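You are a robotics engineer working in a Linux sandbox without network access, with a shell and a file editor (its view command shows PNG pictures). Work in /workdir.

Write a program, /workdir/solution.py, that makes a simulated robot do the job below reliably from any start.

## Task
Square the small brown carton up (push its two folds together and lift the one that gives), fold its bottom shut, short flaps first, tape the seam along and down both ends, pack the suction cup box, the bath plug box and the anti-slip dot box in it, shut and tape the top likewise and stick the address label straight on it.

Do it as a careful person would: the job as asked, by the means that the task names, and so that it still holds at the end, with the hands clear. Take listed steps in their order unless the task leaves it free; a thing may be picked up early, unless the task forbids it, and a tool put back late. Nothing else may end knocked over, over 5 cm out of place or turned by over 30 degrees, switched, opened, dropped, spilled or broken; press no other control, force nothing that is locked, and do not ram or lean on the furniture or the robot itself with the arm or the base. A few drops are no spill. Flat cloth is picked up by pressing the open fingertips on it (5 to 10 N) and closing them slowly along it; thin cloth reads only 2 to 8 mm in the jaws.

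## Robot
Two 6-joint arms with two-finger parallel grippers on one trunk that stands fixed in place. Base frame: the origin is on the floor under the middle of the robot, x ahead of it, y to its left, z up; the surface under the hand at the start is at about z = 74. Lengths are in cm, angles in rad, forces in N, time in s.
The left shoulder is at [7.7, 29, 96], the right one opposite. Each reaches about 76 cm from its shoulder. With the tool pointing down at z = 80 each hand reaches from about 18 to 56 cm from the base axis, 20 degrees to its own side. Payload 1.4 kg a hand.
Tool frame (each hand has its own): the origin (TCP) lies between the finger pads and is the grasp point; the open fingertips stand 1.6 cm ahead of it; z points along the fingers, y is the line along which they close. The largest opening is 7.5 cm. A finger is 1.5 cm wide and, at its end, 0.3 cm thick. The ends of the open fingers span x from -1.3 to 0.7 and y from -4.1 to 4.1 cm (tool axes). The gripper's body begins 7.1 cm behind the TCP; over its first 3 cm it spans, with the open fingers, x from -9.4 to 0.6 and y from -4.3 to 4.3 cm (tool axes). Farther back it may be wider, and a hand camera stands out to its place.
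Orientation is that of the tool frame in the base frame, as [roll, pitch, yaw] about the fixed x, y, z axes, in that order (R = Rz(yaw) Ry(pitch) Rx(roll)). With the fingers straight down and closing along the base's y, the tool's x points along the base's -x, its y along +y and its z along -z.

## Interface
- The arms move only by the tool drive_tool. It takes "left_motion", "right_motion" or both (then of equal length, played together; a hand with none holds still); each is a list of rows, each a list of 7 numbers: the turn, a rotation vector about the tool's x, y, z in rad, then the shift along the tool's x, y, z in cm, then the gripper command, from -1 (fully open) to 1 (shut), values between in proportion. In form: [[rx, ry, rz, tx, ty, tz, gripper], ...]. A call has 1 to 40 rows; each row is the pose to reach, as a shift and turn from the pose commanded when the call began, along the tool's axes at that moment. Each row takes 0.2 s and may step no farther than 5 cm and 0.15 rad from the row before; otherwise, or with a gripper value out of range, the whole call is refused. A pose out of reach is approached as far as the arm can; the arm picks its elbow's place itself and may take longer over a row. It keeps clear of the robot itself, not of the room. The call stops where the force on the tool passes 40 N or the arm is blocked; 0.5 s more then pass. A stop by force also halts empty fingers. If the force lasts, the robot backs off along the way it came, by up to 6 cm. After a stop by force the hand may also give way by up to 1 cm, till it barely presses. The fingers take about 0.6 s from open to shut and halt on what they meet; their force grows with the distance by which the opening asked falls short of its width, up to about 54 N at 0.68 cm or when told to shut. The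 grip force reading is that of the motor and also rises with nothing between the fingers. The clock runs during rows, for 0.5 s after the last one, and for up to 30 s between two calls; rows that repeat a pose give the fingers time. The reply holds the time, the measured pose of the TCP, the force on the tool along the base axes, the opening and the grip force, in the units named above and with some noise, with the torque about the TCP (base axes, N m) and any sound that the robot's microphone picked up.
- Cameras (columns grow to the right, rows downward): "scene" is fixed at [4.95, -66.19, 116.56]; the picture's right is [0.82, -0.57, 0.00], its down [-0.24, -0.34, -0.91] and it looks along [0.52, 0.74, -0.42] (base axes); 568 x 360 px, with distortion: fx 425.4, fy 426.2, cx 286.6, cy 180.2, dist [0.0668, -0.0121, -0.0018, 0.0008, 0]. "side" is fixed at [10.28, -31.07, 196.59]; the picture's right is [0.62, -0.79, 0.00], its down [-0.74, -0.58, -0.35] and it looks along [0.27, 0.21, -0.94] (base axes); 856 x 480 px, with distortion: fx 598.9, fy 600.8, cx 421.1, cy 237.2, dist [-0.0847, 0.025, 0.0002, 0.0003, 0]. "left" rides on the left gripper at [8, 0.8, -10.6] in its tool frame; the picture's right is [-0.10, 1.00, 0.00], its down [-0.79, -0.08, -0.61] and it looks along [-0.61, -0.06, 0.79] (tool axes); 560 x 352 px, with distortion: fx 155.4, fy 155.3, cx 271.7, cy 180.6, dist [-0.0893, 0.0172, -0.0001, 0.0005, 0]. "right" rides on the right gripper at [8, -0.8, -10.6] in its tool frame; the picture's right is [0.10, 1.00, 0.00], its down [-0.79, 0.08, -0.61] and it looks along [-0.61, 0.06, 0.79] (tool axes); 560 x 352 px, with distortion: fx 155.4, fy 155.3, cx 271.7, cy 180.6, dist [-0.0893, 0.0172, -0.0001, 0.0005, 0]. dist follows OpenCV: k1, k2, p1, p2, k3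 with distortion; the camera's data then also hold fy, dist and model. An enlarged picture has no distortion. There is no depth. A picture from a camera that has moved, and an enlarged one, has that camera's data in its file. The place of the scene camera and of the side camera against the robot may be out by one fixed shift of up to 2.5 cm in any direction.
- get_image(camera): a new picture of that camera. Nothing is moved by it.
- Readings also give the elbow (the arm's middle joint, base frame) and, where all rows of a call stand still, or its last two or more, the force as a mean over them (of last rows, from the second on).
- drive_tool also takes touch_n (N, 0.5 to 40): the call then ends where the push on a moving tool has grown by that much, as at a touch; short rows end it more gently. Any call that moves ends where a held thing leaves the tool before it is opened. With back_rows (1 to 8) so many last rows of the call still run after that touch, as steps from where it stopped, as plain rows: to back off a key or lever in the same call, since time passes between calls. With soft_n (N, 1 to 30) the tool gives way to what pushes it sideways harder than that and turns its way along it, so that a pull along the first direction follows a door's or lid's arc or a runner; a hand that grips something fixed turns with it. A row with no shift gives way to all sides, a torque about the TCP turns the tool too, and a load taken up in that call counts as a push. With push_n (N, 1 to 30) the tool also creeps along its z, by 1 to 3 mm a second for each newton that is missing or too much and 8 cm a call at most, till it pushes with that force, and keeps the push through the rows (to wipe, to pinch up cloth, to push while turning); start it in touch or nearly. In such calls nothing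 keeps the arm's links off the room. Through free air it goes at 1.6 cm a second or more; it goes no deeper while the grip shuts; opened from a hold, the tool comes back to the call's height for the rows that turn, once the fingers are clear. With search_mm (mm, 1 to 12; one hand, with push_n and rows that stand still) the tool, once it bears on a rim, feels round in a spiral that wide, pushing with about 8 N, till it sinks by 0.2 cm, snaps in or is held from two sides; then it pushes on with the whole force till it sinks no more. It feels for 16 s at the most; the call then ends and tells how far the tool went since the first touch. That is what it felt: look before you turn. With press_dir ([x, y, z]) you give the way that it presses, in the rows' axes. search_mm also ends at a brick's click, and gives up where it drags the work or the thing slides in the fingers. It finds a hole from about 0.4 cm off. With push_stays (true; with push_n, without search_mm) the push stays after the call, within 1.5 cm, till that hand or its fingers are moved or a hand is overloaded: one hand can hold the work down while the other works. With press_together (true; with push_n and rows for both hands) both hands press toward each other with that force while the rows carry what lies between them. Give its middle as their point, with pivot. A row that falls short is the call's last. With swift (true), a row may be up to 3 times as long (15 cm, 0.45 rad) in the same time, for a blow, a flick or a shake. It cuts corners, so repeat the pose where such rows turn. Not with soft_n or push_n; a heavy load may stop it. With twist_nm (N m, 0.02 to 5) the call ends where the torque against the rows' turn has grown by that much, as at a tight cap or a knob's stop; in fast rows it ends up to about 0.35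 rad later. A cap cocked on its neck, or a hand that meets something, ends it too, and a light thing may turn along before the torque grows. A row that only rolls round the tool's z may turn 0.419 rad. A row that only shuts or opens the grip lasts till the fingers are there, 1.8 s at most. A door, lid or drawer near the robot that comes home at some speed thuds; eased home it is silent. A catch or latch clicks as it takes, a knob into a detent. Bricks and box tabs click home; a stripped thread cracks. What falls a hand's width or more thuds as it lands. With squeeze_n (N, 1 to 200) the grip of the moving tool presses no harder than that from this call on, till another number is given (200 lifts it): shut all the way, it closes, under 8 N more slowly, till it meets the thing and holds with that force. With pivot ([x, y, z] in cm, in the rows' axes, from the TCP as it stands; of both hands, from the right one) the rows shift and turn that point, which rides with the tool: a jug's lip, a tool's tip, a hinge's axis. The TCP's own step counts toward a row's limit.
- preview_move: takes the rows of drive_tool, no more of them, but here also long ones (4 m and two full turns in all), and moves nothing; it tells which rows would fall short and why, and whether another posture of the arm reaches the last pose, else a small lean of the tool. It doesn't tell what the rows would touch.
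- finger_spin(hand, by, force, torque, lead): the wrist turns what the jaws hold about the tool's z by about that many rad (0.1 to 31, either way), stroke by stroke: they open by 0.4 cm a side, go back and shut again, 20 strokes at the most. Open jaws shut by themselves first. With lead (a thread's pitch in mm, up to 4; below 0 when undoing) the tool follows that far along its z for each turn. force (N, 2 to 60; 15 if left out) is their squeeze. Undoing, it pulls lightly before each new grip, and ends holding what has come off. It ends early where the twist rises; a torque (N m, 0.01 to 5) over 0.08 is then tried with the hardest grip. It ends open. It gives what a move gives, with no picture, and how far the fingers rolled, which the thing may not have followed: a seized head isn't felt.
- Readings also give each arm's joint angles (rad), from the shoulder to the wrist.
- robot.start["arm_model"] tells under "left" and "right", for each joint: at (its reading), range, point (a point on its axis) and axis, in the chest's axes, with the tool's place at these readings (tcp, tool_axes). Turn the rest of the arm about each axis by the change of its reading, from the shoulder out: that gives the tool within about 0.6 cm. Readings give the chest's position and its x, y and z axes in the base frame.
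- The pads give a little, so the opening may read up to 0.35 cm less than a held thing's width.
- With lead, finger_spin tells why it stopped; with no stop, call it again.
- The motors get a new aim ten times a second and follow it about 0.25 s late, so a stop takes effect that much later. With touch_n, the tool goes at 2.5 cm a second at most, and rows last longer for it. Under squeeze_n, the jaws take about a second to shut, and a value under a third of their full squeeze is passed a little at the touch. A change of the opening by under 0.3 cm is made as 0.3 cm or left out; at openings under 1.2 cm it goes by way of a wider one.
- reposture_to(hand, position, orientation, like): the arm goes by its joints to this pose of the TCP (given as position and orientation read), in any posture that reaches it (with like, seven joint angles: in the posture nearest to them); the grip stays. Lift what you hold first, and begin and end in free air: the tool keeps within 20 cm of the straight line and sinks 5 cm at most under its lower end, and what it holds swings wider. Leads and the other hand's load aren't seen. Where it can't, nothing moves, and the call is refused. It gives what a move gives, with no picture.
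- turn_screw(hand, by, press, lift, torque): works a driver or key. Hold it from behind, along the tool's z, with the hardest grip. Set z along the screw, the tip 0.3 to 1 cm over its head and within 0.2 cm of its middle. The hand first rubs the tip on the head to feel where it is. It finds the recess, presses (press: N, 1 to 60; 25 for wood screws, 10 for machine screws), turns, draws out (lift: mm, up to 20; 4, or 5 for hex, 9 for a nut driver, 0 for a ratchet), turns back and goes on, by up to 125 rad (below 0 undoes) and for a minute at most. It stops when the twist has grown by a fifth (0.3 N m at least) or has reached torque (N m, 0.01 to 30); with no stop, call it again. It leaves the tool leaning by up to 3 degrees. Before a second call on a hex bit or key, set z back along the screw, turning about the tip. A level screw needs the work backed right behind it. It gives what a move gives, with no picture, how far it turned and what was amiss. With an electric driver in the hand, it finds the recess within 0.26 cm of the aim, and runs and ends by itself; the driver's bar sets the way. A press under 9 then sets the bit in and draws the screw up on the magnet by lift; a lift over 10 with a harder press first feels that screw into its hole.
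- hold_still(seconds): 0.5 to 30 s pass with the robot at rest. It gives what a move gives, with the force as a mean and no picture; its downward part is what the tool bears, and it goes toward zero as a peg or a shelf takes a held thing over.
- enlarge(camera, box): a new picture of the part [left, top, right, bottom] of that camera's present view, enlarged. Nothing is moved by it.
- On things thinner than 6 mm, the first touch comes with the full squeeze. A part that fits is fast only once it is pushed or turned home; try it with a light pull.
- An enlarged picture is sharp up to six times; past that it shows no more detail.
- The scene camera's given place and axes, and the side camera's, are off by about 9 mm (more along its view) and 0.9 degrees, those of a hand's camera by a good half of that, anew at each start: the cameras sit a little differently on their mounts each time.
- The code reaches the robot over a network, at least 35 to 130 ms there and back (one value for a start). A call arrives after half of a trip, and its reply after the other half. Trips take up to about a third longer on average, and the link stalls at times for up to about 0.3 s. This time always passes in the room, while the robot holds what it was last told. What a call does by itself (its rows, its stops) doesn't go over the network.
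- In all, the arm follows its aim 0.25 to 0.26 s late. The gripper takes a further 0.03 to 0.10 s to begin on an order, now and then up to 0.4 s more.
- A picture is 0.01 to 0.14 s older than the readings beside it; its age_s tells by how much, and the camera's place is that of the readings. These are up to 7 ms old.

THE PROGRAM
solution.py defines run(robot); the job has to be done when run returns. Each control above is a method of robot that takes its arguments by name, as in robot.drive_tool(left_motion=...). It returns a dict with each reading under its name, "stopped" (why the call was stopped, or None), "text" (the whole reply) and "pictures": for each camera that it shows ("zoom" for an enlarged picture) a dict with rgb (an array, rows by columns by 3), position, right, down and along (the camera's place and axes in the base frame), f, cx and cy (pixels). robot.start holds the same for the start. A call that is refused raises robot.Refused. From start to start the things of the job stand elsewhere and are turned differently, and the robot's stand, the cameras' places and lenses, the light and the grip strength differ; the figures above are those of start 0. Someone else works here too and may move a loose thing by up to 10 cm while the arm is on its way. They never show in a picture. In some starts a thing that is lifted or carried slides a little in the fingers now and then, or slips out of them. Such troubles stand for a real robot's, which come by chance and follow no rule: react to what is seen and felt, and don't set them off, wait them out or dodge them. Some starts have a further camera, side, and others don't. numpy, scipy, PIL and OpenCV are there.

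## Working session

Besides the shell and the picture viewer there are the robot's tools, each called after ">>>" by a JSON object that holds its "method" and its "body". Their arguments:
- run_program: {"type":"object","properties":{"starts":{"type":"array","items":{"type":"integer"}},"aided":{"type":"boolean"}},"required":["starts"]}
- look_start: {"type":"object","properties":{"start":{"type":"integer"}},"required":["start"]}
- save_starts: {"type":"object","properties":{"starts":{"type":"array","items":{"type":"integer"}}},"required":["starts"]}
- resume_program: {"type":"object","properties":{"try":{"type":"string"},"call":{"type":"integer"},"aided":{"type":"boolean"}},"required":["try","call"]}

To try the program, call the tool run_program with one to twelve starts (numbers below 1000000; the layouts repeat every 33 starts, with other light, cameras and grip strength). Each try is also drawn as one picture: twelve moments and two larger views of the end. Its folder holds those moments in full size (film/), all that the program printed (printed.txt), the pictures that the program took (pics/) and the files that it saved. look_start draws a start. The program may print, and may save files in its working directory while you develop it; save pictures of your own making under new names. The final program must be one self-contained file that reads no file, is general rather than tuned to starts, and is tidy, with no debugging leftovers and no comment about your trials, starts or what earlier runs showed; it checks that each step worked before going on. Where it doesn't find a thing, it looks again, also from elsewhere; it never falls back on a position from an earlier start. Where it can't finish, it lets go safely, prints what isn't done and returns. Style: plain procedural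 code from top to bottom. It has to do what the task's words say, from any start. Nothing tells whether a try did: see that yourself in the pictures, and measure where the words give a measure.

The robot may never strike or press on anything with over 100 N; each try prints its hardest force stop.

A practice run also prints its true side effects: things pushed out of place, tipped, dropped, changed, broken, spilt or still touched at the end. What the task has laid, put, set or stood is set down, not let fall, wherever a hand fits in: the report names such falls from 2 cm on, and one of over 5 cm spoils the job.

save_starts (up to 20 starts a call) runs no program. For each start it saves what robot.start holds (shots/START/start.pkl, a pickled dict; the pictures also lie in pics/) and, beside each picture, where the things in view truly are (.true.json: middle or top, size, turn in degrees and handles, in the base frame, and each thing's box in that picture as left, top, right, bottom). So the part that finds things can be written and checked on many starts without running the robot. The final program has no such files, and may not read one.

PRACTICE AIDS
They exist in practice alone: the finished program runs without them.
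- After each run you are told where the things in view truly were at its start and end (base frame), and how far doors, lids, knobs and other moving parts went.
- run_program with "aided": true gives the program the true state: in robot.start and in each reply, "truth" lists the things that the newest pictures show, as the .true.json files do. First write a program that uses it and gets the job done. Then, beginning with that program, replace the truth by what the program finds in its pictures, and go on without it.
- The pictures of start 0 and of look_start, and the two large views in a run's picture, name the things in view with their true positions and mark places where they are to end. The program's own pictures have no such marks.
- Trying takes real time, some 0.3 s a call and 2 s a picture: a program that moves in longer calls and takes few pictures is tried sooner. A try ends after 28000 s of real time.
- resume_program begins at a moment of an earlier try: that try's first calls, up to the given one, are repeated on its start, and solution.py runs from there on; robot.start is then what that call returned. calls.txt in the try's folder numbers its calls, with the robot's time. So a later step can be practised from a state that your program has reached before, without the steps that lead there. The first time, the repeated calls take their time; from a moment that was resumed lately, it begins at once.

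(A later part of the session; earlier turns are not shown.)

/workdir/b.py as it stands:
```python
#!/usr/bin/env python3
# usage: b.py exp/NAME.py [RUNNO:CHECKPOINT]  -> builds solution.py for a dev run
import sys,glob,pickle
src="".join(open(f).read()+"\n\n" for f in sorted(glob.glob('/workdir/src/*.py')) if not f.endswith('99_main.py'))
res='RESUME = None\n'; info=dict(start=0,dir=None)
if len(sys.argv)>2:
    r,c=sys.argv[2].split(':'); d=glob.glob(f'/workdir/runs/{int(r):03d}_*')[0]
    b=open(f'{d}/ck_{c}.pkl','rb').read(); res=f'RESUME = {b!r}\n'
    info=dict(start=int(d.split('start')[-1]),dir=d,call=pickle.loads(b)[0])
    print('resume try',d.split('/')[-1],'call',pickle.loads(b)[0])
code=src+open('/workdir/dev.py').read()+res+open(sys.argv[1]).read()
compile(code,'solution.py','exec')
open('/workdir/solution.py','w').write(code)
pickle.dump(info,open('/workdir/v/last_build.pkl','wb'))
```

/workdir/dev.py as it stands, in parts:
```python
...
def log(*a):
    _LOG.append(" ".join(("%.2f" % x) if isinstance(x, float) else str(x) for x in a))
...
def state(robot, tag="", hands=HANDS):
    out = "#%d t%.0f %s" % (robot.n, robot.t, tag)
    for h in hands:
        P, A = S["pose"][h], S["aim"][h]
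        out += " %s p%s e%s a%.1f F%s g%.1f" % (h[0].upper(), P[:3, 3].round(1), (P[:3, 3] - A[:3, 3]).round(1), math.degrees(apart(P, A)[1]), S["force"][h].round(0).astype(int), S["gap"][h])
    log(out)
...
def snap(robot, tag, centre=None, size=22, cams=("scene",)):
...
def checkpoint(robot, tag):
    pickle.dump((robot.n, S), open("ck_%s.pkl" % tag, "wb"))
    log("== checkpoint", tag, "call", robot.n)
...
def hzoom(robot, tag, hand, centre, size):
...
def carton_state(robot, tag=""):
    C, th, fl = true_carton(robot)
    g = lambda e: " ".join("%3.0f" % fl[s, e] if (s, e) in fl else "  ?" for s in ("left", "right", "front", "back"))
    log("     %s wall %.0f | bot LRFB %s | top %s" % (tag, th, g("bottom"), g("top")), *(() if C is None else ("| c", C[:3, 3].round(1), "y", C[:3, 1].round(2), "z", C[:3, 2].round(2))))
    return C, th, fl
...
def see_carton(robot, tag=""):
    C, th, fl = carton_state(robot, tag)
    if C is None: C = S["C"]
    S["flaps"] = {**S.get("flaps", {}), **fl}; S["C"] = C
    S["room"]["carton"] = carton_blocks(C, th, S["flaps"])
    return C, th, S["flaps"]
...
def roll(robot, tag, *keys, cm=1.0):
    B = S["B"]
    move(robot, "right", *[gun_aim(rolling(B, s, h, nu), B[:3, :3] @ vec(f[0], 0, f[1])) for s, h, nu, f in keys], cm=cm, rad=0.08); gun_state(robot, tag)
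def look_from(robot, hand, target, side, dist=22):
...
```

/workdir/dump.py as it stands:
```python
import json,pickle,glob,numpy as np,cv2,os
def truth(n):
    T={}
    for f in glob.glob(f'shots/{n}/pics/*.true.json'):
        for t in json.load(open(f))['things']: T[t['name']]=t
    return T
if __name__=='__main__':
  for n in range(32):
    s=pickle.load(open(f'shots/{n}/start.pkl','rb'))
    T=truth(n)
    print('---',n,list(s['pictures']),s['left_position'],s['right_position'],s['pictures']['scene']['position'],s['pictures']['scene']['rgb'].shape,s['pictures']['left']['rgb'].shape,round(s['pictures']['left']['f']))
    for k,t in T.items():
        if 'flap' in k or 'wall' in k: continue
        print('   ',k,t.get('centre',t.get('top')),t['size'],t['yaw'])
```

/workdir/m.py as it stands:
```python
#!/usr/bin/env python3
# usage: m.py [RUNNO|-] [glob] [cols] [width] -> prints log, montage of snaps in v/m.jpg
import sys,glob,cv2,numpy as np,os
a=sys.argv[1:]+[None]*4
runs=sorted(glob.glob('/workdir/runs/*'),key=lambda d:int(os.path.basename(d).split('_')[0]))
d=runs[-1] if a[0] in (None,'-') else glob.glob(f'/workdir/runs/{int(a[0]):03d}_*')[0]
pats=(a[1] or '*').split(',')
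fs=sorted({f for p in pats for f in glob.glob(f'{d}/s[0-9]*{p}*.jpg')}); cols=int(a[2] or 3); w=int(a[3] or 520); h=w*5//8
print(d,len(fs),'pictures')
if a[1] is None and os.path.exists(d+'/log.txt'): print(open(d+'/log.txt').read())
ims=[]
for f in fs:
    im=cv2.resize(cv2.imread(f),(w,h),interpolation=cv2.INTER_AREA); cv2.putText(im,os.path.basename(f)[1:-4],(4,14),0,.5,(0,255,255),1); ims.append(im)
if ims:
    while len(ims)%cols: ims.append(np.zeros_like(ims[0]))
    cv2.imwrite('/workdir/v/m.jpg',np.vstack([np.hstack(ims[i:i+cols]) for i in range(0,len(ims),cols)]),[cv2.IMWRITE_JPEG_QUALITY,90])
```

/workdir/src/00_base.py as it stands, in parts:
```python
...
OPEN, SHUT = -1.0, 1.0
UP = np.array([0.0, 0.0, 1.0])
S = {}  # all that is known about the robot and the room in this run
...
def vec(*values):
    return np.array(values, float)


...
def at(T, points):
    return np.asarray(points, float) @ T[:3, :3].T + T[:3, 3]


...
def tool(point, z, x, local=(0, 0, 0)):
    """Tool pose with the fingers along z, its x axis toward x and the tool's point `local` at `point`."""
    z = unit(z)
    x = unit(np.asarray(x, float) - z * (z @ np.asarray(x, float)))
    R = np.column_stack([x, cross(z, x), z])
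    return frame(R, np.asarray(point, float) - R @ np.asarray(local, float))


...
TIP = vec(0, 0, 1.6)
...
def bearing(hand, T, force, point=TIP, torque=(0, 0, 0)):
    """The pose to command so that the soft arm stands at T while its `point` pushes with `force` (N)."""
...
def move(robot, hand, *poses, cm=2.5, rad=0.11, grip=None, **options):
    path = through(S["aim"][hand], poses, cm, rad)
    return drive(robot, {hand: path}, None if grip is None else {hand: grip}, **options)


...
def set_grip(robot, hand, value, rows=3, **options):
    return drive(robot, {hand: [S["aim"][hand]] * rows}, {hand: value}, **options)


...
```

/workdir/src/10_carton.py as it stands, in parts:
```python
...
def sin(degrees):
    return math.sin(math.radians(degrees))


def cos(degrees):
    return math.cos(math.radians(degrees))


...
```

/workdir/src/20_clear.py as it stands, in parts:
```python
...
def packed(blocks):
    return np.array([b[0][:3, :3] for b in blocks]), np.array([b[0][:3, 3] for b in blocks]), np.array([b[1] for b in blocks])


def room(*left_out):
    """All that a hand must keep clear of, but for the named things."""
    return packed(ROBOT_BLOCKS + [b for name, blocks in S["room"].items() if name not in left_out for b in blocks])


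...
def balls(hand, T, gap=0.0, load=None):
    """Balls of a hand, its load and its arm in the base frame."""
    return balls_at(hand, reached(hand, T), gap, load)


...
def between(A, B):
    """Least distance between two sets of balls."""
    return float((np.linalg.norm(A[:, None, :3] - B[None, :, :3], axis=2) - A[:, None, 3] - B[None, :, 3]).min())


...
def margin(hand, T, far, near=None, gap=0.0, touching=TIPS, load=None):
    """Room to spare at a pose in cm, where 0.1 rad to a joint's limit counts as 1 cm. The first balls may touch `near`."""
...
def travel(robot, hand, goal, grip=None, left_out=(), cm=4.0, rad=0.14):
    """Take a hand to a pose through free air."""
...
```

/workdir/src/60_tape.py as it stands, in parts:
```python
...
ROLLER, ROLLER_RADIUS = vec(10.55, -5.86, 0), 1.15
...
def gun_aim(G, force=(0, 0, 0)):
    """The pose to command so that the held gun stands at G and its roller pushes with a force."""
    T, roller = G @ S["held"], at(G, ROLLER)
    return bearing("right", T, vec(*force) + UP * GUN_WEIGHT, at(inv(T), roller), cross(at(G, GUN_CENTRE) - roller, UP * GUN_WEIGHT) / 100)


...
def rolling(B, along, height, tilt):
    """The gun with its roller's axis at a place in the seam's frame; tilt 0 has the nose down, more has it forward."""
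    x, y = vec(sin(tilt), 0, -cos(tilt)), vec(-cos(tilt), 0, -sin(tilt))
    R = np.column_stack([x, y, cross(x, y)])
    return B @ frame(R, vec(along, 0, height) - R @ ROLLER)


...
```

View /workdir/v/m.jpg

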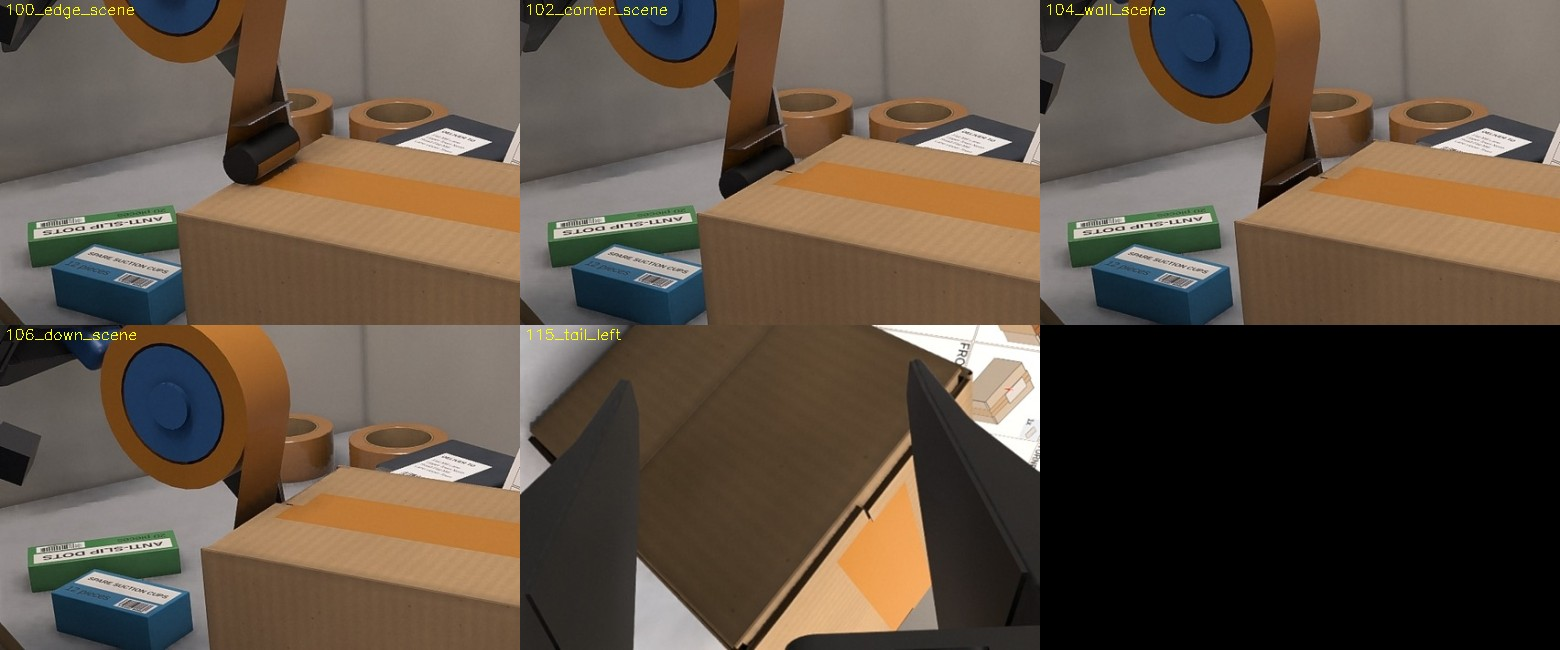

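```bash
cd /workdir && cat >> src/60_tape.py <<'E'


def beside(B, hold, height):
    """The left hand's two fingertips on the far flap, clear of the gun's lane."""
    along, out, sign, splay, lean = hold
    return B @ tool((along, -out, height), (-sin(lean), sin(splay) * cos(lean), -cos(splay) * cos(lean)), (0, sign, 0), TIP)


def plan_beside(B, guns):
    """The hold beside the lane that keeps farthest from the gun's poses and the room."""
    far, near, options = room("carton"), packed(S["room"]["carton"]), []
    right = np.vstack([balls("right", G @ S["held"], 2.2, S["load"]["right"]) for G in guns])
    for hold in [(along, out, sign, splay, lean) for along in (0, 3, 6) for out in (5, 6) for sign in (1, -1) for splay in (15, 30, 45) for lean in (0, 15, 30, 45)]:
        T = beside(B, hold, 0)
        spare = margin("left", T, far, near, 0.0)
        if spare > 0.3:
            spare = min(spare + 0.5, margin("left", beside(B, hold, 4), far, near, 0.0) + 0.5, between(right, balls("left", T, 0.0)), 2.0)
            options.append((spare - hold[1] / 3 - (hold[3] + hold[4]) / 100, spare, hold))
    return max(options, default=(0, -9, None))[1:]
E
cat > exp/h7.py <<'E'
def experiment(robot):
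    B = S["B"]; E = 11.35; r = ROLLER_RADIUS
    S["dev_centre"] = at(B, (10, 0, 0))
    w, hold = plan_beside(B, [rolling(B, *k) for k in ((-3, r, 0), (2, r, -20), (8, r, -48), (E + r, 0, -48), (E + r, -6, -48), (E + r + 2, -6, -25))]); log("! beside", w, hold)
    travel(robot, "left", beside(B, hold, 4), SHUT)
    move(robot, "left", beside(B, hold, 0), bearing("left", beside(B, hold, 0), -UP * 12), cm=1); state(robot, "beside")
    roll(robot, "mid", (2, r, -20, (0, -7)), (8, r, -48, (0, -7)))
    checkpoint(robot, "mid")
    roll(robot, "edge", (E + r + 0.5, r, -48, (0.5, -7)))
    snap(robot, "edge", size=25, cams=("scene", "side"))
    move(robot, "left", bearing("left", beside(B, hold, 0), -UP * 15 + B[:3, 0] * 3))
    roll(robot, "corner", (E + r, -1.5, -48, (-2, 0)), (E + r, -2, -48, (-6, -1)), cm=0.7)
    roll(robot, "wall", (E + r, -5.5, -48, (-6, -1)), cm=0.7)
    snap(robot, "down", size=16); checkpoint(robot, "down"); carton_state(robot)
    roll(robot, "off", (E + r + 0.5, -5.5, -48, (0, 0)), cm=1)
    for t in (-38, -28, -18):
        roll(robot, "tilt", (E + r + 0.8 + (t + 48) / 22, -5.5, t, (0, 0)))
    for k in range(4):
        roll(robot, "out", (E + r + 4 + 2 * k, -5.5, -18, (0, 0)))
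    move(robot, "left", beside(B, hold, 4))
    roll(robot, "away", (E + 9, 8, 0, (0, 0)), cm=3)
    see_carton(robot)
    travel(robot, "right", gun_aim(rolling(B, -18, 10, 0)))
    look_from(robot, "left", at(B, (E, 0, -3)), B[:3, :3] @ vec(1, 0.3, 0.5))
    set_grip(robot, "left", OPEN)
    hzoom(robot, "tail", "left", at(B, (E, 0, -3)), 10)
    checkpoint(robot, "taped")
E
./b.py exp/h7.py 44:free && ./dry.py
```

```text
resume try 044_start0 call 97
! beside 1.49 (6, 6, 1, 45, 30)
real time 1 s, calls 122, sim 41 s
```

```bash
cd /workdir && ls runs | tail -2 && ./b.py exp/h7.py 44:free && ./dry.py
```

```text
044_start0
045_start0
resume try 044_start0 call 97
! beside 1.49 (6, 6, 1, 45, 30)
real time 1 s, calls 122, sim 41 s
```

>>> {"method": "resume_program", "body": {"try": "044_start0", "call": 97, "aided": true}}

```text
start 0: the program ran to its end; ended at 262 s after 25 calls; force stops 0; side effects: order gun is still touched; picture: runs/046_start0/film.png
truly, at the start (base frame, cm): suction cup box middle [30.2, 14.2, 75.8], turned -61.0 degrees; small brown carton inside top [39.8, -7.0, 81.8], turned -87.0 degrees; bath plug box middle [47.3, 17.1, 75.5], turned 116.0 degrees; anti-slip dot box middle [32.8, 26.1, 75.3], turned 164.0 degrees; address label middle [60.8, 14.3, 81.5], turned -78.0 degrees; small brown carton left bottom flap middle [35.6, -3.7, 74.8], turned to 0.0 degrees (shut 90.0, open 0.0); small brown carton front bottom flap middle [35.4, -7.3, 74.2], turned to 0.0 degrees (shut 90.0, open 0.0); small brown carton back bottom flap middle [36.1, -22.2, 75.1], turned to 0.0 degrees (shut 90.0, open 0.0); small brown carton left wall middle [44.1, -3.3, 74.8], turned to 2.0 degrees (shut 90.0, open 0.0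); small brown carton right bottom flap middle [36.6, -25.7, 74.4], turned to -0.0 degrees (shut 90.0, open 0.0); small brown carton back wall middle [44.9, -21.8, 75.1], turned to 178.0 degrees (shut 90.0, open 0.0); small brown carton right wall middle [45.1, -25.3, 74.4], turned to 2.0 degrees (shut 90.0, open 0.0); small brown carton left top flap middle [52.6, -2.9, 74.8], turned to 0.0 degrees (shut 90.0, open 0.0); small brown carton front top flap middle [53.1, -6.4, 74.2], turned to 0.0 degrees (shut 90.0, open 0.0); small brown carton back top flap middle [53.8, -21.4, 75.1], turned to 0.0 degrees (shut 90.0, open 0.0); label feeder middle [64.1, 15.0, 77.7], turned -78.0 degrees
truly, at the end (base frame, cm): small brown carton middle [32.3, -19.5, 86.6], turned -59.0 degrees; suction cup box middle [30.2, 14.2, 75.8], turned -61.0 degrees; small brown carton inside top [38.9, -15.6, 91.1], turned -59.0 degrees; bath plug box middle [47.3, 17.1, 75.5], turned 116.0 degrees; anti-slip dot box middle [32.8, 26.1, 75.3], turned 164.0 degrees; address label middle [60.8, 14.3, 81.5], turned -78.0 degrees; blue tape gun middle [50.2, -35.5, 116.4], turned 44.0 degrees; small brown carton left wall middle [33.4, -6.2, 86.6], turned to 87.5 degrees (shut 90.0, open 0.0); small brown carton left bottom flap middle [35.2, -9.6, 91.3], turned to 90.6 degrees (shut 90.0, open 0.0); small brown carton left top flap middle [33.4, -6.2, 78.2], turned to -0.0 degrees (shut 90.0, open 0.0); small brown carton front bottom flap middle [35.6, -17.6, 91.7], turned to 90.3 degrees (shut 90.0, open 0.0); small brown carton back bottom flap middle [42.6, -14.1, 91.7], turned to 90.4 degrees (shut 90.0, open 0.0); small brown carton back wall middle [45.9, -12.2, 86.6], turned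 to 92.5 degrees (shut 90.0, open 0.0); small brown carton front top flap middle [32.3, -19.5, 77.8], turned to -0.6 degrees (shut 90.0, open 0.0); small brown carton right bottom flap middle [43.0, -22.1, 91.1], turned to 92.8 degrees (shut 90.0, open 0.0); small brown carton right wall middle [44.8, -25.5, 86.6], turned to 87.5 degrees (shut 90.0, open 0.0)
truly, parts that move: small brown carton left bottom flap turns from 90 (shut) to 0 (open) degrees: 0 at the start, 0 to 90.9 on the way, 90.6 at the end; small brown carton front bottom flap turns from 90 (shut) to 0 (open) degrees: 0 at the start, 0 to 90.4 on the way, 90.3 at the end; small brown carton back bottom flap turns from 90 (shut) to 0 (open) degrees: 0 at the start, 0 to 90.4 on the way, 90.4 at the end; small brown carton left wall turns from 90 (shut) to 0 (open) degrees: 2 at the start, 2 to 87.5 on the way, 87.5 at the end; small brown carton right bottom flap turns from 90 (shut) to 0 (open) degrees: -0 at the start, -0 to 92.9 on the way, 92.8 at the end; small brown carton back wall turns from 90 (shut) to 0 (open) degrees: 178 at the start, 92.5 to 178 on the way, 92.5 at the end; small brown carton right wall turns from 90 (shut) to 0 (open) degrees: 2 at the start, 2 to 87.5 on the way, 87.5 at the end; small brown carton left top flap turns from 90 (shut) to 0 (open) degrees: 0 at the start, 0 to 0 on the way, -0 at the end
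```

```bash
cd /workdir && ./m.py | cut -c1-190
```

```text
/workdir/runs/046_start0 4 pictures
! beside 1.49 (6, 6, 1, 45, 30)
#99 t222 beside L p[41.2 -6.9 93. ] e[-0.2 -2.4  7.4] a13.5 F[-3  2 13] g0.0 R p[ 43.  -22.2 111.1] e[ 0.1 -0.   1.3] a2.6 F[ 1 -1  5] g2.2
   #100 drive_tool heard: rip, rip, rip, rip
#100 mid roller [7.4 0.5 0.8] tilt -49 axis [0.02 1.   0.01] F [-3.  4.  1.] true-est [0.5 0.1 0.1] box [ 0.3  0.1 -0.8] -59.00 []
== checkpoint mid call 100
   #101 drive_tool the left forearm leant on something, up to 8 N | heard: rip
#101 edge roller [14.3  0.5 -1.8] tilt -45 axis [-0.01  1.    0.03] F [-2.  1. -4.] true-est [ 0.5 -0.1 -0.1] box [ 0.3 -0.3 -0.8] -59.00 []
   #105 drive_tool heard: rip
#105 corner roller [11.9  0.3 -2.1] tilt -49 axis [0.01 1.   0.01] F [ 7.  0. -3.] true-est [ 0.9 -0.1 -0. ] box [ 0.3 -0.3 -0.8] -59.00 []
   #106 drive_tool heard: rip
#106 wall roller [11.9  0.2 -5.5] tilt -49 axis [0.01 1.   0.  ] F [ 5.  0. -3.] true-est [ 0.8 -0.2 -0. ] box [ 0.3 -0.3 -0.8] -59.00 []
== checkpoint down call 107
      wall 88 | bot LRFB  91  93  90  90 | top  -0   ?   ?   3 | c [ 39.2 -15.8  86.6] y [-0.51  0.86  0.  ] z [-0.  0. -1.]
#108 off roller [13.1 -0.1 -5.4] tilt -48 axis [-0.01  1.    0.  ] F [-1.  1. -4.] true-est [ 0.6 -0.2 -0.2] box [ 0.3 -0.3 -0.8] -59.00 []
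#109 tilt roller [13.6  0.2 -5.6] tilt -38 axis [-0.  1.  0.] F [ 2. -1. -6.] true-est [ 0.7 -0.1 -0.2] box [ 0.3 -0.3 -0.8] -59.00 []
#110 tilt roller [14.1  0.2 -5.6] tilt -28 axis [-0.  1.  0.] F [ 2. -2. -3.] true-est [ 0.7 -0.  -0.1] box [ 0.3 -0.3 -0.8] -59.00 []
#111 tilt roller [14.7 -0.  -5.5] tilt -18 axis [ 0.  1. -0.] F [ 1. -1. -3.] true-est [ 0.7  0.  -0. ] box [ 0.3 -0.3 -0.8] -59.00 []
#112 out roller [16.4  0.3 -5.8] tilt -18 axis [0.   1.   0.01] F [-2.  2. -4.] true-est [ 0.5 -0.  -0. ] box [ 0.3 -0.3 -0.8] -59.00 []
#113 out roller [18.4  0.2 -5.7] tilt -18 axis [0.   1.   0.01] F [-2.  1. -5.] true-est [ 0.5 -0.1 -0.1] box [ 0.3 -0.3 -0.8] -59.00 []
#114 out roller [20.4  0.2 -5.6] tilt -18 axis [0.   1.   0.01] F [-2.  1. -5.] true-est [ 0.5 -0.1 -0.1] box [ 0.3 -0.3 -0.8] -59.00 []
   #115 drive_tool heard: snap
#115 out roller [22.2  0.3 -5.8] tilt -19 axis [0.   1.   0.01] F [-1.  2. -5.] true-est [ 0.6 -0.1 -0.2] box [ 0.3 -0.3 -0.8] -59.00 []
#117 away roller [20.2  0.   8.2] tilt 0 axis [-0.  1. -0.] F [ 1.  1. -6.] true-est [ 0.7  0.3 -0.1] box [ 0.3 -0.2 -0.8] -59.00 []
      wall 88 | bot LRFB  91  93  90  90 | top  -0   ?   ?   2 | c [ 39.1 -15.8  86.6] y [-0.51  0.86  0.  ] z [-0.  0. -1.]
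== checkpoint taped call 122
real time 85 s, calls 122, sim 262 s
```

View /workdir/v/m.jpg

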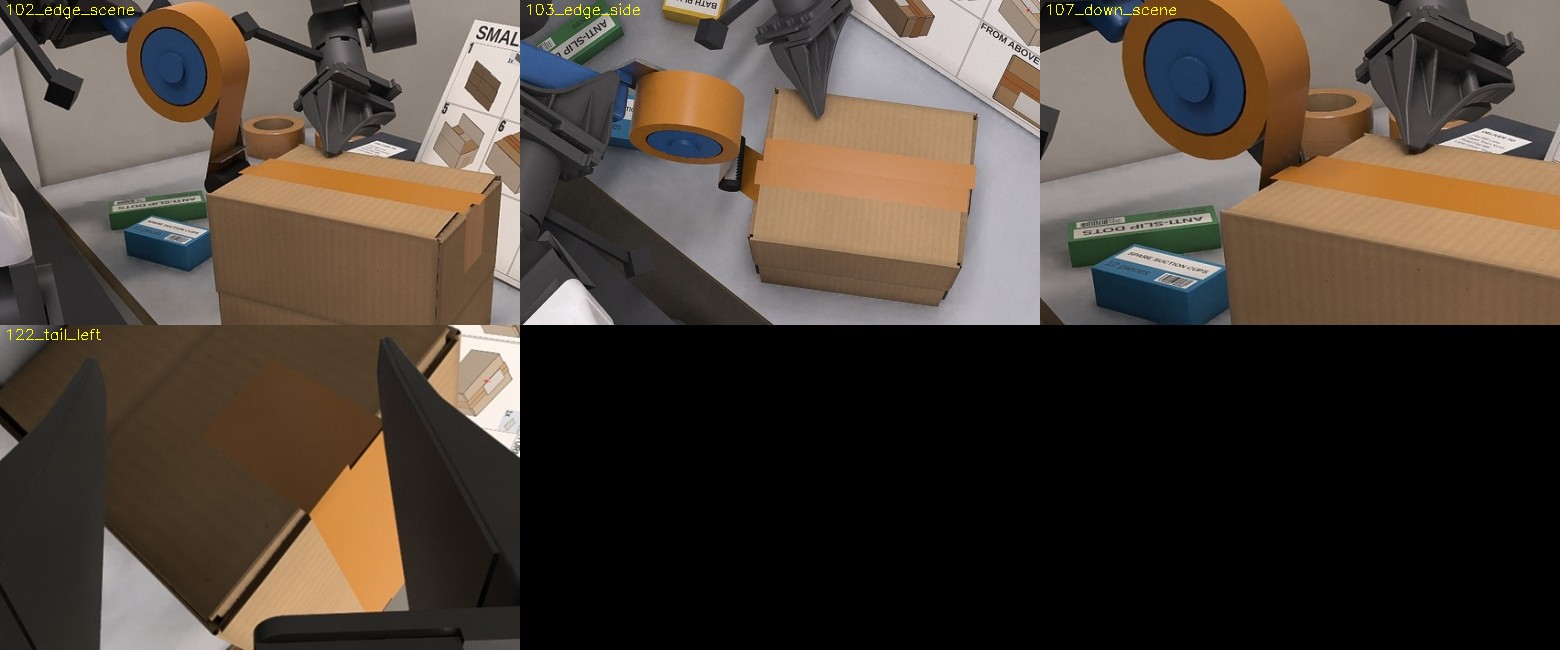

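```bash
cd /workdir && ls && wc -l src/*.py dev.py exp/*.py && cat src/00_base.py
```

```text
a.py
b.py
calib.py
dev.py
dry.py
dump.py
exp
fitk.py
k1.py
k10.py
k11.py
k12.py
k13.py
k14.py
k15.py
k16.py
k17.py
k18.py
k2.py
k3.py
k4.py
k5.py
k6.py
k7.py
k8.py
k9.py
m.py
pics
r.py
runs
shots
solution.py
src
start0
top.py
v
vis.py
   303 src/00_base.py
    33 src/10_carton.py
   180 src/20_clear.py
   218 src/30_sight.py
    36 src/35_things.py
   154 src/40_fold.py
    79 src/50_turn.py
    98 src/60_tape.py
   168 dev.py
    40 exp/_fold.py
    17 exp/_gun.py
    21 exp/c1.py
    26 exp/e1.py
    28 exp/e2.py
    18 exp/e3.py
    14 exp/e4.py
    20 exp/e5.py
    21 exp/e6.py
    28 exp/e7.py
    23 exp/e8.py
    22 exp/e9.py
    20 exp/f1.py
    14 exp/f2.py
     7 exp/f3.py
     5 exp/f4.py
    18 exp/g1.py
    45 exp/g2.py
    49 exp/g3.py
    42 exp/g4.py
    18 exp/h1.py
    14 exp/h2.py
    17 exp/h3.py
    15 exp/h4.py
    23 exp/h5.py
    21 exp/h6.py
    27 exp/h7.py
    20 exp/p1.py
    29 exp/s1.py
    34 exp/s2.py
    33 exp/s3.py
    21 exp/s4.py
    31 exp/s5.py
    32 exp/t1.py
    26 exp/t2.py
  2108 total
"""Erect, tape, pack, shut and label a small carton with two arms."""
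import math
import re

import cv2
import numpy as np
from scipy.optimize import least_squares
from scipy.spatial.transform import Rotation

HANDS = ("left", "right")
OPEN, SHUT = -1.0, 1.0
UP = np.array([0.0, 0.0, 1.0])
S = {}  # all that is known about the robot and the room in this run


class Failed(Exception):
    """A step could not be done."""


# ---------------------------------------------------------------- geometry

def vec(*values):
    return np.array(values, float)


def unit(v):
    v = np.asarray(v, float)
    return v / np.linalg.norm(v)


def cross(a, b):
    return np.array([a[1] * b[2] - a[2] * b[1], a[2] * b[0] - a[0] * b[2], a[0] * b[1] - a[1] * b[0]])


def wrap(angle, period=360.0):
    return (angle + period / 2) % period - period / 2


def turn(axis, degrees):
    """Rotation matrix about an axis."""
    return cv2.Rodrigues(unit(axis) * math.radians(degrees))[0]


def rotvec(R):
    return Rotation.from_matrix(R).as_rotvec()


def frame(R=None, p=(0, 0, 0)):
    T = np.eye(4)
    if R is not None:
        T[:3, :3] = R
    T[:3, 3] = p
    return T


def inv(T):
    return frame(T[:3, :3].T, -T[:3, :3].T @ T[:3, 3])


def at(T, points):
    return np.asarray(points, float) @ T[:3, :3].T + T[:3, 3]


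def shifted(T, by):
    return frame(T[:3, :3], T[:3, 3] + by)


def turned(T, point, axis, degrees):
    R = turn(axis, degrees)
    return frame(R @ T[:3, :3], point + R @ (T[:3, 3] - point))


def blend(A, B, t):
    R = A[:3, :3] @ cv2.Rodrigues(rotvec(A[:3, :3].T @ B[:3, :3]) * t)[0]
    return frame(R, A[:3, 3] + t * (B[:3, 3] - A[:3, 3]))


def apart(A, B):
    """Distance in cm and angle in rad between two poses."""
    c = (np.trace(A[:3, :3].T @ B[:3, :3]) - 1) / 2
    return np.linalg.norm(A[:3, 3] - B[:3, 3]), math.acos(min(1.0, max(-1.0, c)))


def tool(point, z, x, local=(0, 0, 0)):
    """Tool pose with the fingers along z, its x axis toward x and the tool's point `local` at `point`."""
    z = unit(z)
    x = unit(np.asarray(x, float) - z * (z @ np.asarray(x, float)))
    R = np.column_stack([x, cross(z, x), z])
    return frame(R, np.asarray(point, float) - R @ np.asarray(local, float))


# ---------------------------------------------------------------- the arms

ARM_BASE = {"left": vec(6, 30, 96), "right": vec(6, -30, 96)}
UPPER_ARM, FOREARM, WRIST_LINK = 26.4, 25.23, 7.4
WRIST = vec(-4.4, 0, -16.63)
TIP = vec(0, 0, 1.6)
AS_READ = np.zeros(9)
STIFFNESS = vec(76, 76, 80, 12.5, 10.3, 10)  # N m a rad
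JOINT_PLAY = np.radians([0.22, 0.7, 0.7, 0.6, 0.5, 0.45])  # by so much a joint trails its command
JOINT_LOW = vec(-2.55, -1.536, 0.035, -1.536, -1.536, -2.059)
JOINT_HIGH = vec(2.55, 2.059, 3.054, 1.536, 1.536, 2.059)


def joints(hand, T, skew=None):
    """Joint readings (heading, shoulder, elbow, pitch, side tilt, roll) for a tool pose, or None.

    An arm's skew is what its joints truly stand at beyond their readings, and the shift of its base."""
    skew = S["skew"][hand] if skew is None else skew
    w = T[:3, :3] @ WRIST + T[:3, 3] - ARM_BASE[hand] - skew[6:]
    heading = math.atan2(w[1], w[0])
    out = vec(math.cos(heading), math.sin(heading), 0)
    side = vec(-out[1], out[0], 0)
    z = T[:3, 2]
    tilt = math.asin(min(1.0, max(-1.0, z @ side)))
    slope = math.atan2(z[2], z @ out)
    r = w @ out - 2.0 - WRIST_LINK * math.cos(slope)
    h = w[2] - WRIST_LINK * math.sin(slope)
    d = math.hypot(r, h)
    c = (d * d - UPPER_ARM ** 2 - FOREARM ** 2) / (2 * UPPER_ARM * FOREARM)
    if abs(c) > 1:
        return None
    bend = math.acos(c)
    rise = math.atan2(h, r) + math.atan2(FOREARM * math.sin(bend), UPPER_ARM + FOREARM * math.cos(bend))
    shoulder = math.pi / 2 - rise
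    elbow = 1.811 - shoulder - (rise - bend)
    pitch = wrap(math.pi / 2 - shoulder - elbow - slope, 2 * math.pi)
    x0 = out * math.sin(slope) - UP * math.cos(slope)
    roll = math.atan2(T[:3, 0] @ cross(z, x0), T[:3, 0] @ x0)
    return vec(heading, shoulder, elbow, pitch, tilt, roll) - skew[:6]


def reached(hand, T):
    q = joints(hand, T)
    if q is None:
        raise Failed("a pose is out of the %s arm's reach" % hand)
    return q


def arm_chain(hand, q, skew=None):
    """Tool pose and the points shoulder, elbow, pitch joint and wrist for joint readings."""
    skew = S["skew"][hand] if skew is None else skew
    q = q + skew[:6]
    out = vec(math.cos(q[0]), math.sin(q[0]), 0)
    side = vec(-out[1], out[0], 0)
    slopes = (math.pi / 2 - q[1], 1.811 - q[1] - q[2], math.pi / 2 - q[1] - q[2] - q[3])
    points = [ARM_BASE[hand] + skew[6:] + 2.0 * out]
    for length, slope in zip((UPPER_ARM, FOREARM, WRIST_LINK), slopes):
        d = out * math.cos(slope) + UP * math.sin(slope)
        points.append(points[-1] + length * d)
    z = d * math.cos(q[4]) + side * math.sin(q[4])
    x0 = out * math.sin(slope) - UP * math.cos(slope)
    return tool(points[-1], z, x0 * math.cos(q[5]) + cross(z, x0) * math.sin(q[5]), WRIST), points


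def slack(hand, T):
    """How far, in rad, the arm stays from its limits at a tool pose; negative when out of reach."""
    q = joints(hand, T)
    if q is None:
        return -1.0
    return float(min((q - JOINT_LOW).min(), (JOINT_HIGH - q).min(), q[2] - 0.45, 2.9 - q[2]))


def bearing(hand, T, force, point=TIP, torque=(0, 0, 0)):
    """The pose to command so that the soft arm stands at T while its `point` pushes with `force` (N)."""
    q = reached(hand, T)
    load = np.zeros(6)
    for i in range(6):
        U = arm_chain(hand, q + 1e-4 * np.eye(6)[i])[0]
        spin = U[:3, :3] @ T[:3, :3].T
        load[i] = (at(U, point) - at(T, point)) @ force / 1e-2 + vec(spin[2, 1], spin[0, 2], spin[1, 0]) @ torque / 1e-4
    return arm_chain(hand, np.clip(q + load / STIFFNESS, JOINT_LOW + 0.01, JOINT_HIGH - 0.01))[0]


def note(reply):
    """Keep the readings of a reply."""
    for hand in HANDS:
        if hand + "_position" in reply:
            R = Rotation.from_euler("xyz", reply[hand + "_orientation"]).as_matrix()
            S["read"][hand] = frame(R, reply[hand + "_position"])
            q = joints(hand, S["read"][hand], AS_READ)
            S["pose"][hand] = S["read"][hand] if q is None else arm_chain(hand, q)[0]
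            S["force"][hand] = np.array(reply[hand + "_ft_force"], float)
            S["gap"][hand] = float(reply[hand + "_finger_gap"])
    return reply


def skew_for(hand, offsets, shift):
    """The skew for joint offsets in degrees; with no further shift the readings hold in the middle of the arm's work."""
    work = tool((38, ARM_BASE[hand][1] * 2 / 3, 80), -UP, (-1, 0, 0))
    skew = np.r_[np.radians(offsets), 0, 0, 0]
    skew[6:] = work[:3, 3] - arm_chain(hand, joints(hand, work, AS_READ), skew)[0][:3, 3] + shift
    return skew


def set_skew(hand, skew):
    for kept in (S["pose"], S["aim"]):
        kept[hand] = arm_chain(hand, reached(hand, kept[hand]), skew)[0]
    S["skew"][hand] = skew


def gap_command(cm):
    return 1.0 - 2.0 * min(max(cm, 0.0), 7.5) / 7.5


def line(A, B, cm=2.5, rad=0.11, least=1):
    """Poses from A (left out) to B in even steps."""
    d, a = apart(A, B)
    n = max(least, math.ceil(d / cm - 1e-6), math.ceil(a / rad - 1e-6))
    return [blend(A, B, (i + 1) / n) for i in range(n)]


def through(start, poses, cm=2.5, rad=0.11):
    path = []
    for T in poses:
        path += line(path[-1] if path else start, T, cm, rad)
    return path


def ahead_of_friction(hand, path):
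    """The poses to command for a path: each joint is led by as much as its friction makes it trail."""
    sent, last = [], joints(hand, S["aim"][hand])
    for T in path:
        q = joints(hand, T)
        if q is not None and last is not None:
            S["lead"][hand] = np.clip(S["lead"][hand] + 4 * (q - last) / JOINT_PLAY, -1, 1)
            T = arm_chain(hand, np.clip(q + S["lead"][hand] * S["play"][hand], JOINT_LOW + 0.005, JOINT_HIGH - 0.005), AS_READ)[0]
        sent.append(T)
        last = q
    return sent


def drive(robot, paths, grips=None, **options):
    """Play lists of tool poses, one a row, given in the base frame for one hand or both."""
    S["grip"].update(grips or {})
    count = max(len(p) for p in paths.values())
    rows = {hand: [S["sent"][hand]] for hand in paths}
    for poses in zip(*[ahead_of_friction(hand, path + path[-1:] * (count - len(path))) for hand, path in paths.items()]):
        parts = max(len(line(rows[hand][-1], T, 4.9, 0.148)) for hand, T in zip(paths, poses))
        for hand, T in zip(paths, poses):
            rows[hand] += line(rows[hand][-1], T, 4.9, 0.148, parts)
    first = 1
    while first < len(rows[hand]):
        motions = {}
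        for hand in paths:
            steps = [inv(S["sent"][hand]) @ T for T in rows[hand][first:first + 40]]
            motions[hand + "_motion"] = [[float(v) for v in (*rotvec(D[:3, :3]), *D[:3, 3], S["grip"][hand])] for D in steps]
        reply = note(robot.drive_tool(**motions, **options))
        cut_short = reply["stopped"] or "out of reach" in reply["text"]
        for hand in paths:
            S["aim"][hand] = S["pose"][hand].copy() if cut_short else paths[hand][-1]
            S["sent"][hand] = S["read"][hand].copy() if cut_short else rows[hand][:first + 40][-1]
            S["lead"][hand] *= not cut_short
        slipped = re.search(r"row (\d+) \((\w+) hand\): the held thing left", reply["text"])
        if slipped and slipped[2] not in S["load"]:
            first = min(first + int(slipped[1]), len(rows[hand]) - 1)
            parts = max(len(line(S["sent"][hand], rows[hand][first], 2.0, 0.1)) for hand in paths)
            rows = {hand: [None] + line(S["sent"][hand], rows[hand][first], 2.0, 0.1, parts) + rows[hand][first + 1:] for hand in paths}
            first = 1
        elif cut_short:
            break
        else:
            first += 40
    return reply


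def move(robot, hand, *poses, cm=2.5, rad=0.11, grip=None, **options):
    path = through(S["aim"][hand], poses, cm, rad)
    return drive(robot, {hand: path}, None if grip is None else {hand: grip}, **options)


def move_both(robot, left, right, cm=2.5, rad=0.11, **options):
    """Take both hands through their lists of poses in step."""
    paths = {hand: [S["aim"][hand]] for hand in HANDS}
    for goals in zip(left, right):
        count = max(len(line(paths[hand][-1], T, cm, rad)) for hand, T in zip(HANDS, goals))
        for hand, T in zip(HANDS, goals):
            paths[hand] += line(paths[hand][-1], T, cm, rad, count)
    return drive(robot, {hand: path[1:] for hand, path in paths.items()}, **options)


def set_grip(robot, hand, value, rows=3, **options):
    return drive(robot, {hand: [S["aim"][hand]] * rows}, {hand: value}, **options)


def joint_path(hand, A, B, cm=4.0, rad=0.14):
    """Poses from A to B along a straight line in joint space."""
    a, b = reached(hand, A), reached(hand, B)
    n = 1
    while True:
        path = [arm_chain(hand, a + (b - a) * (i + 1) / n)[0] for i in range(n)]
        steps = np.array([apart(P, Q) for P, Q in zip([A] + path, path)])
        worst = max(steps[:, 0].max() / cm, steps[:, 1].max() / rad)
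        if worst <= 1:
            return path
        n = max(n + 1, int(n * worst))


def begin(robot):
    S.clear()
    S.update(read={}, pose={}, force={}, gap={}, load={}, room={}, things={}, grip=dict.fromkeys(HANDS, OPEN), skew=dict.fromkeys(HANDS, AS_READ))
    note(robot.start)
    S.update(aim=dict(S["pose"]), sent=dict(S["read"]), lead={hand: np.zeros(6) for hand in HANDS}, play=dict.fromkeys(HANDS, JOINT_PLAY))
```

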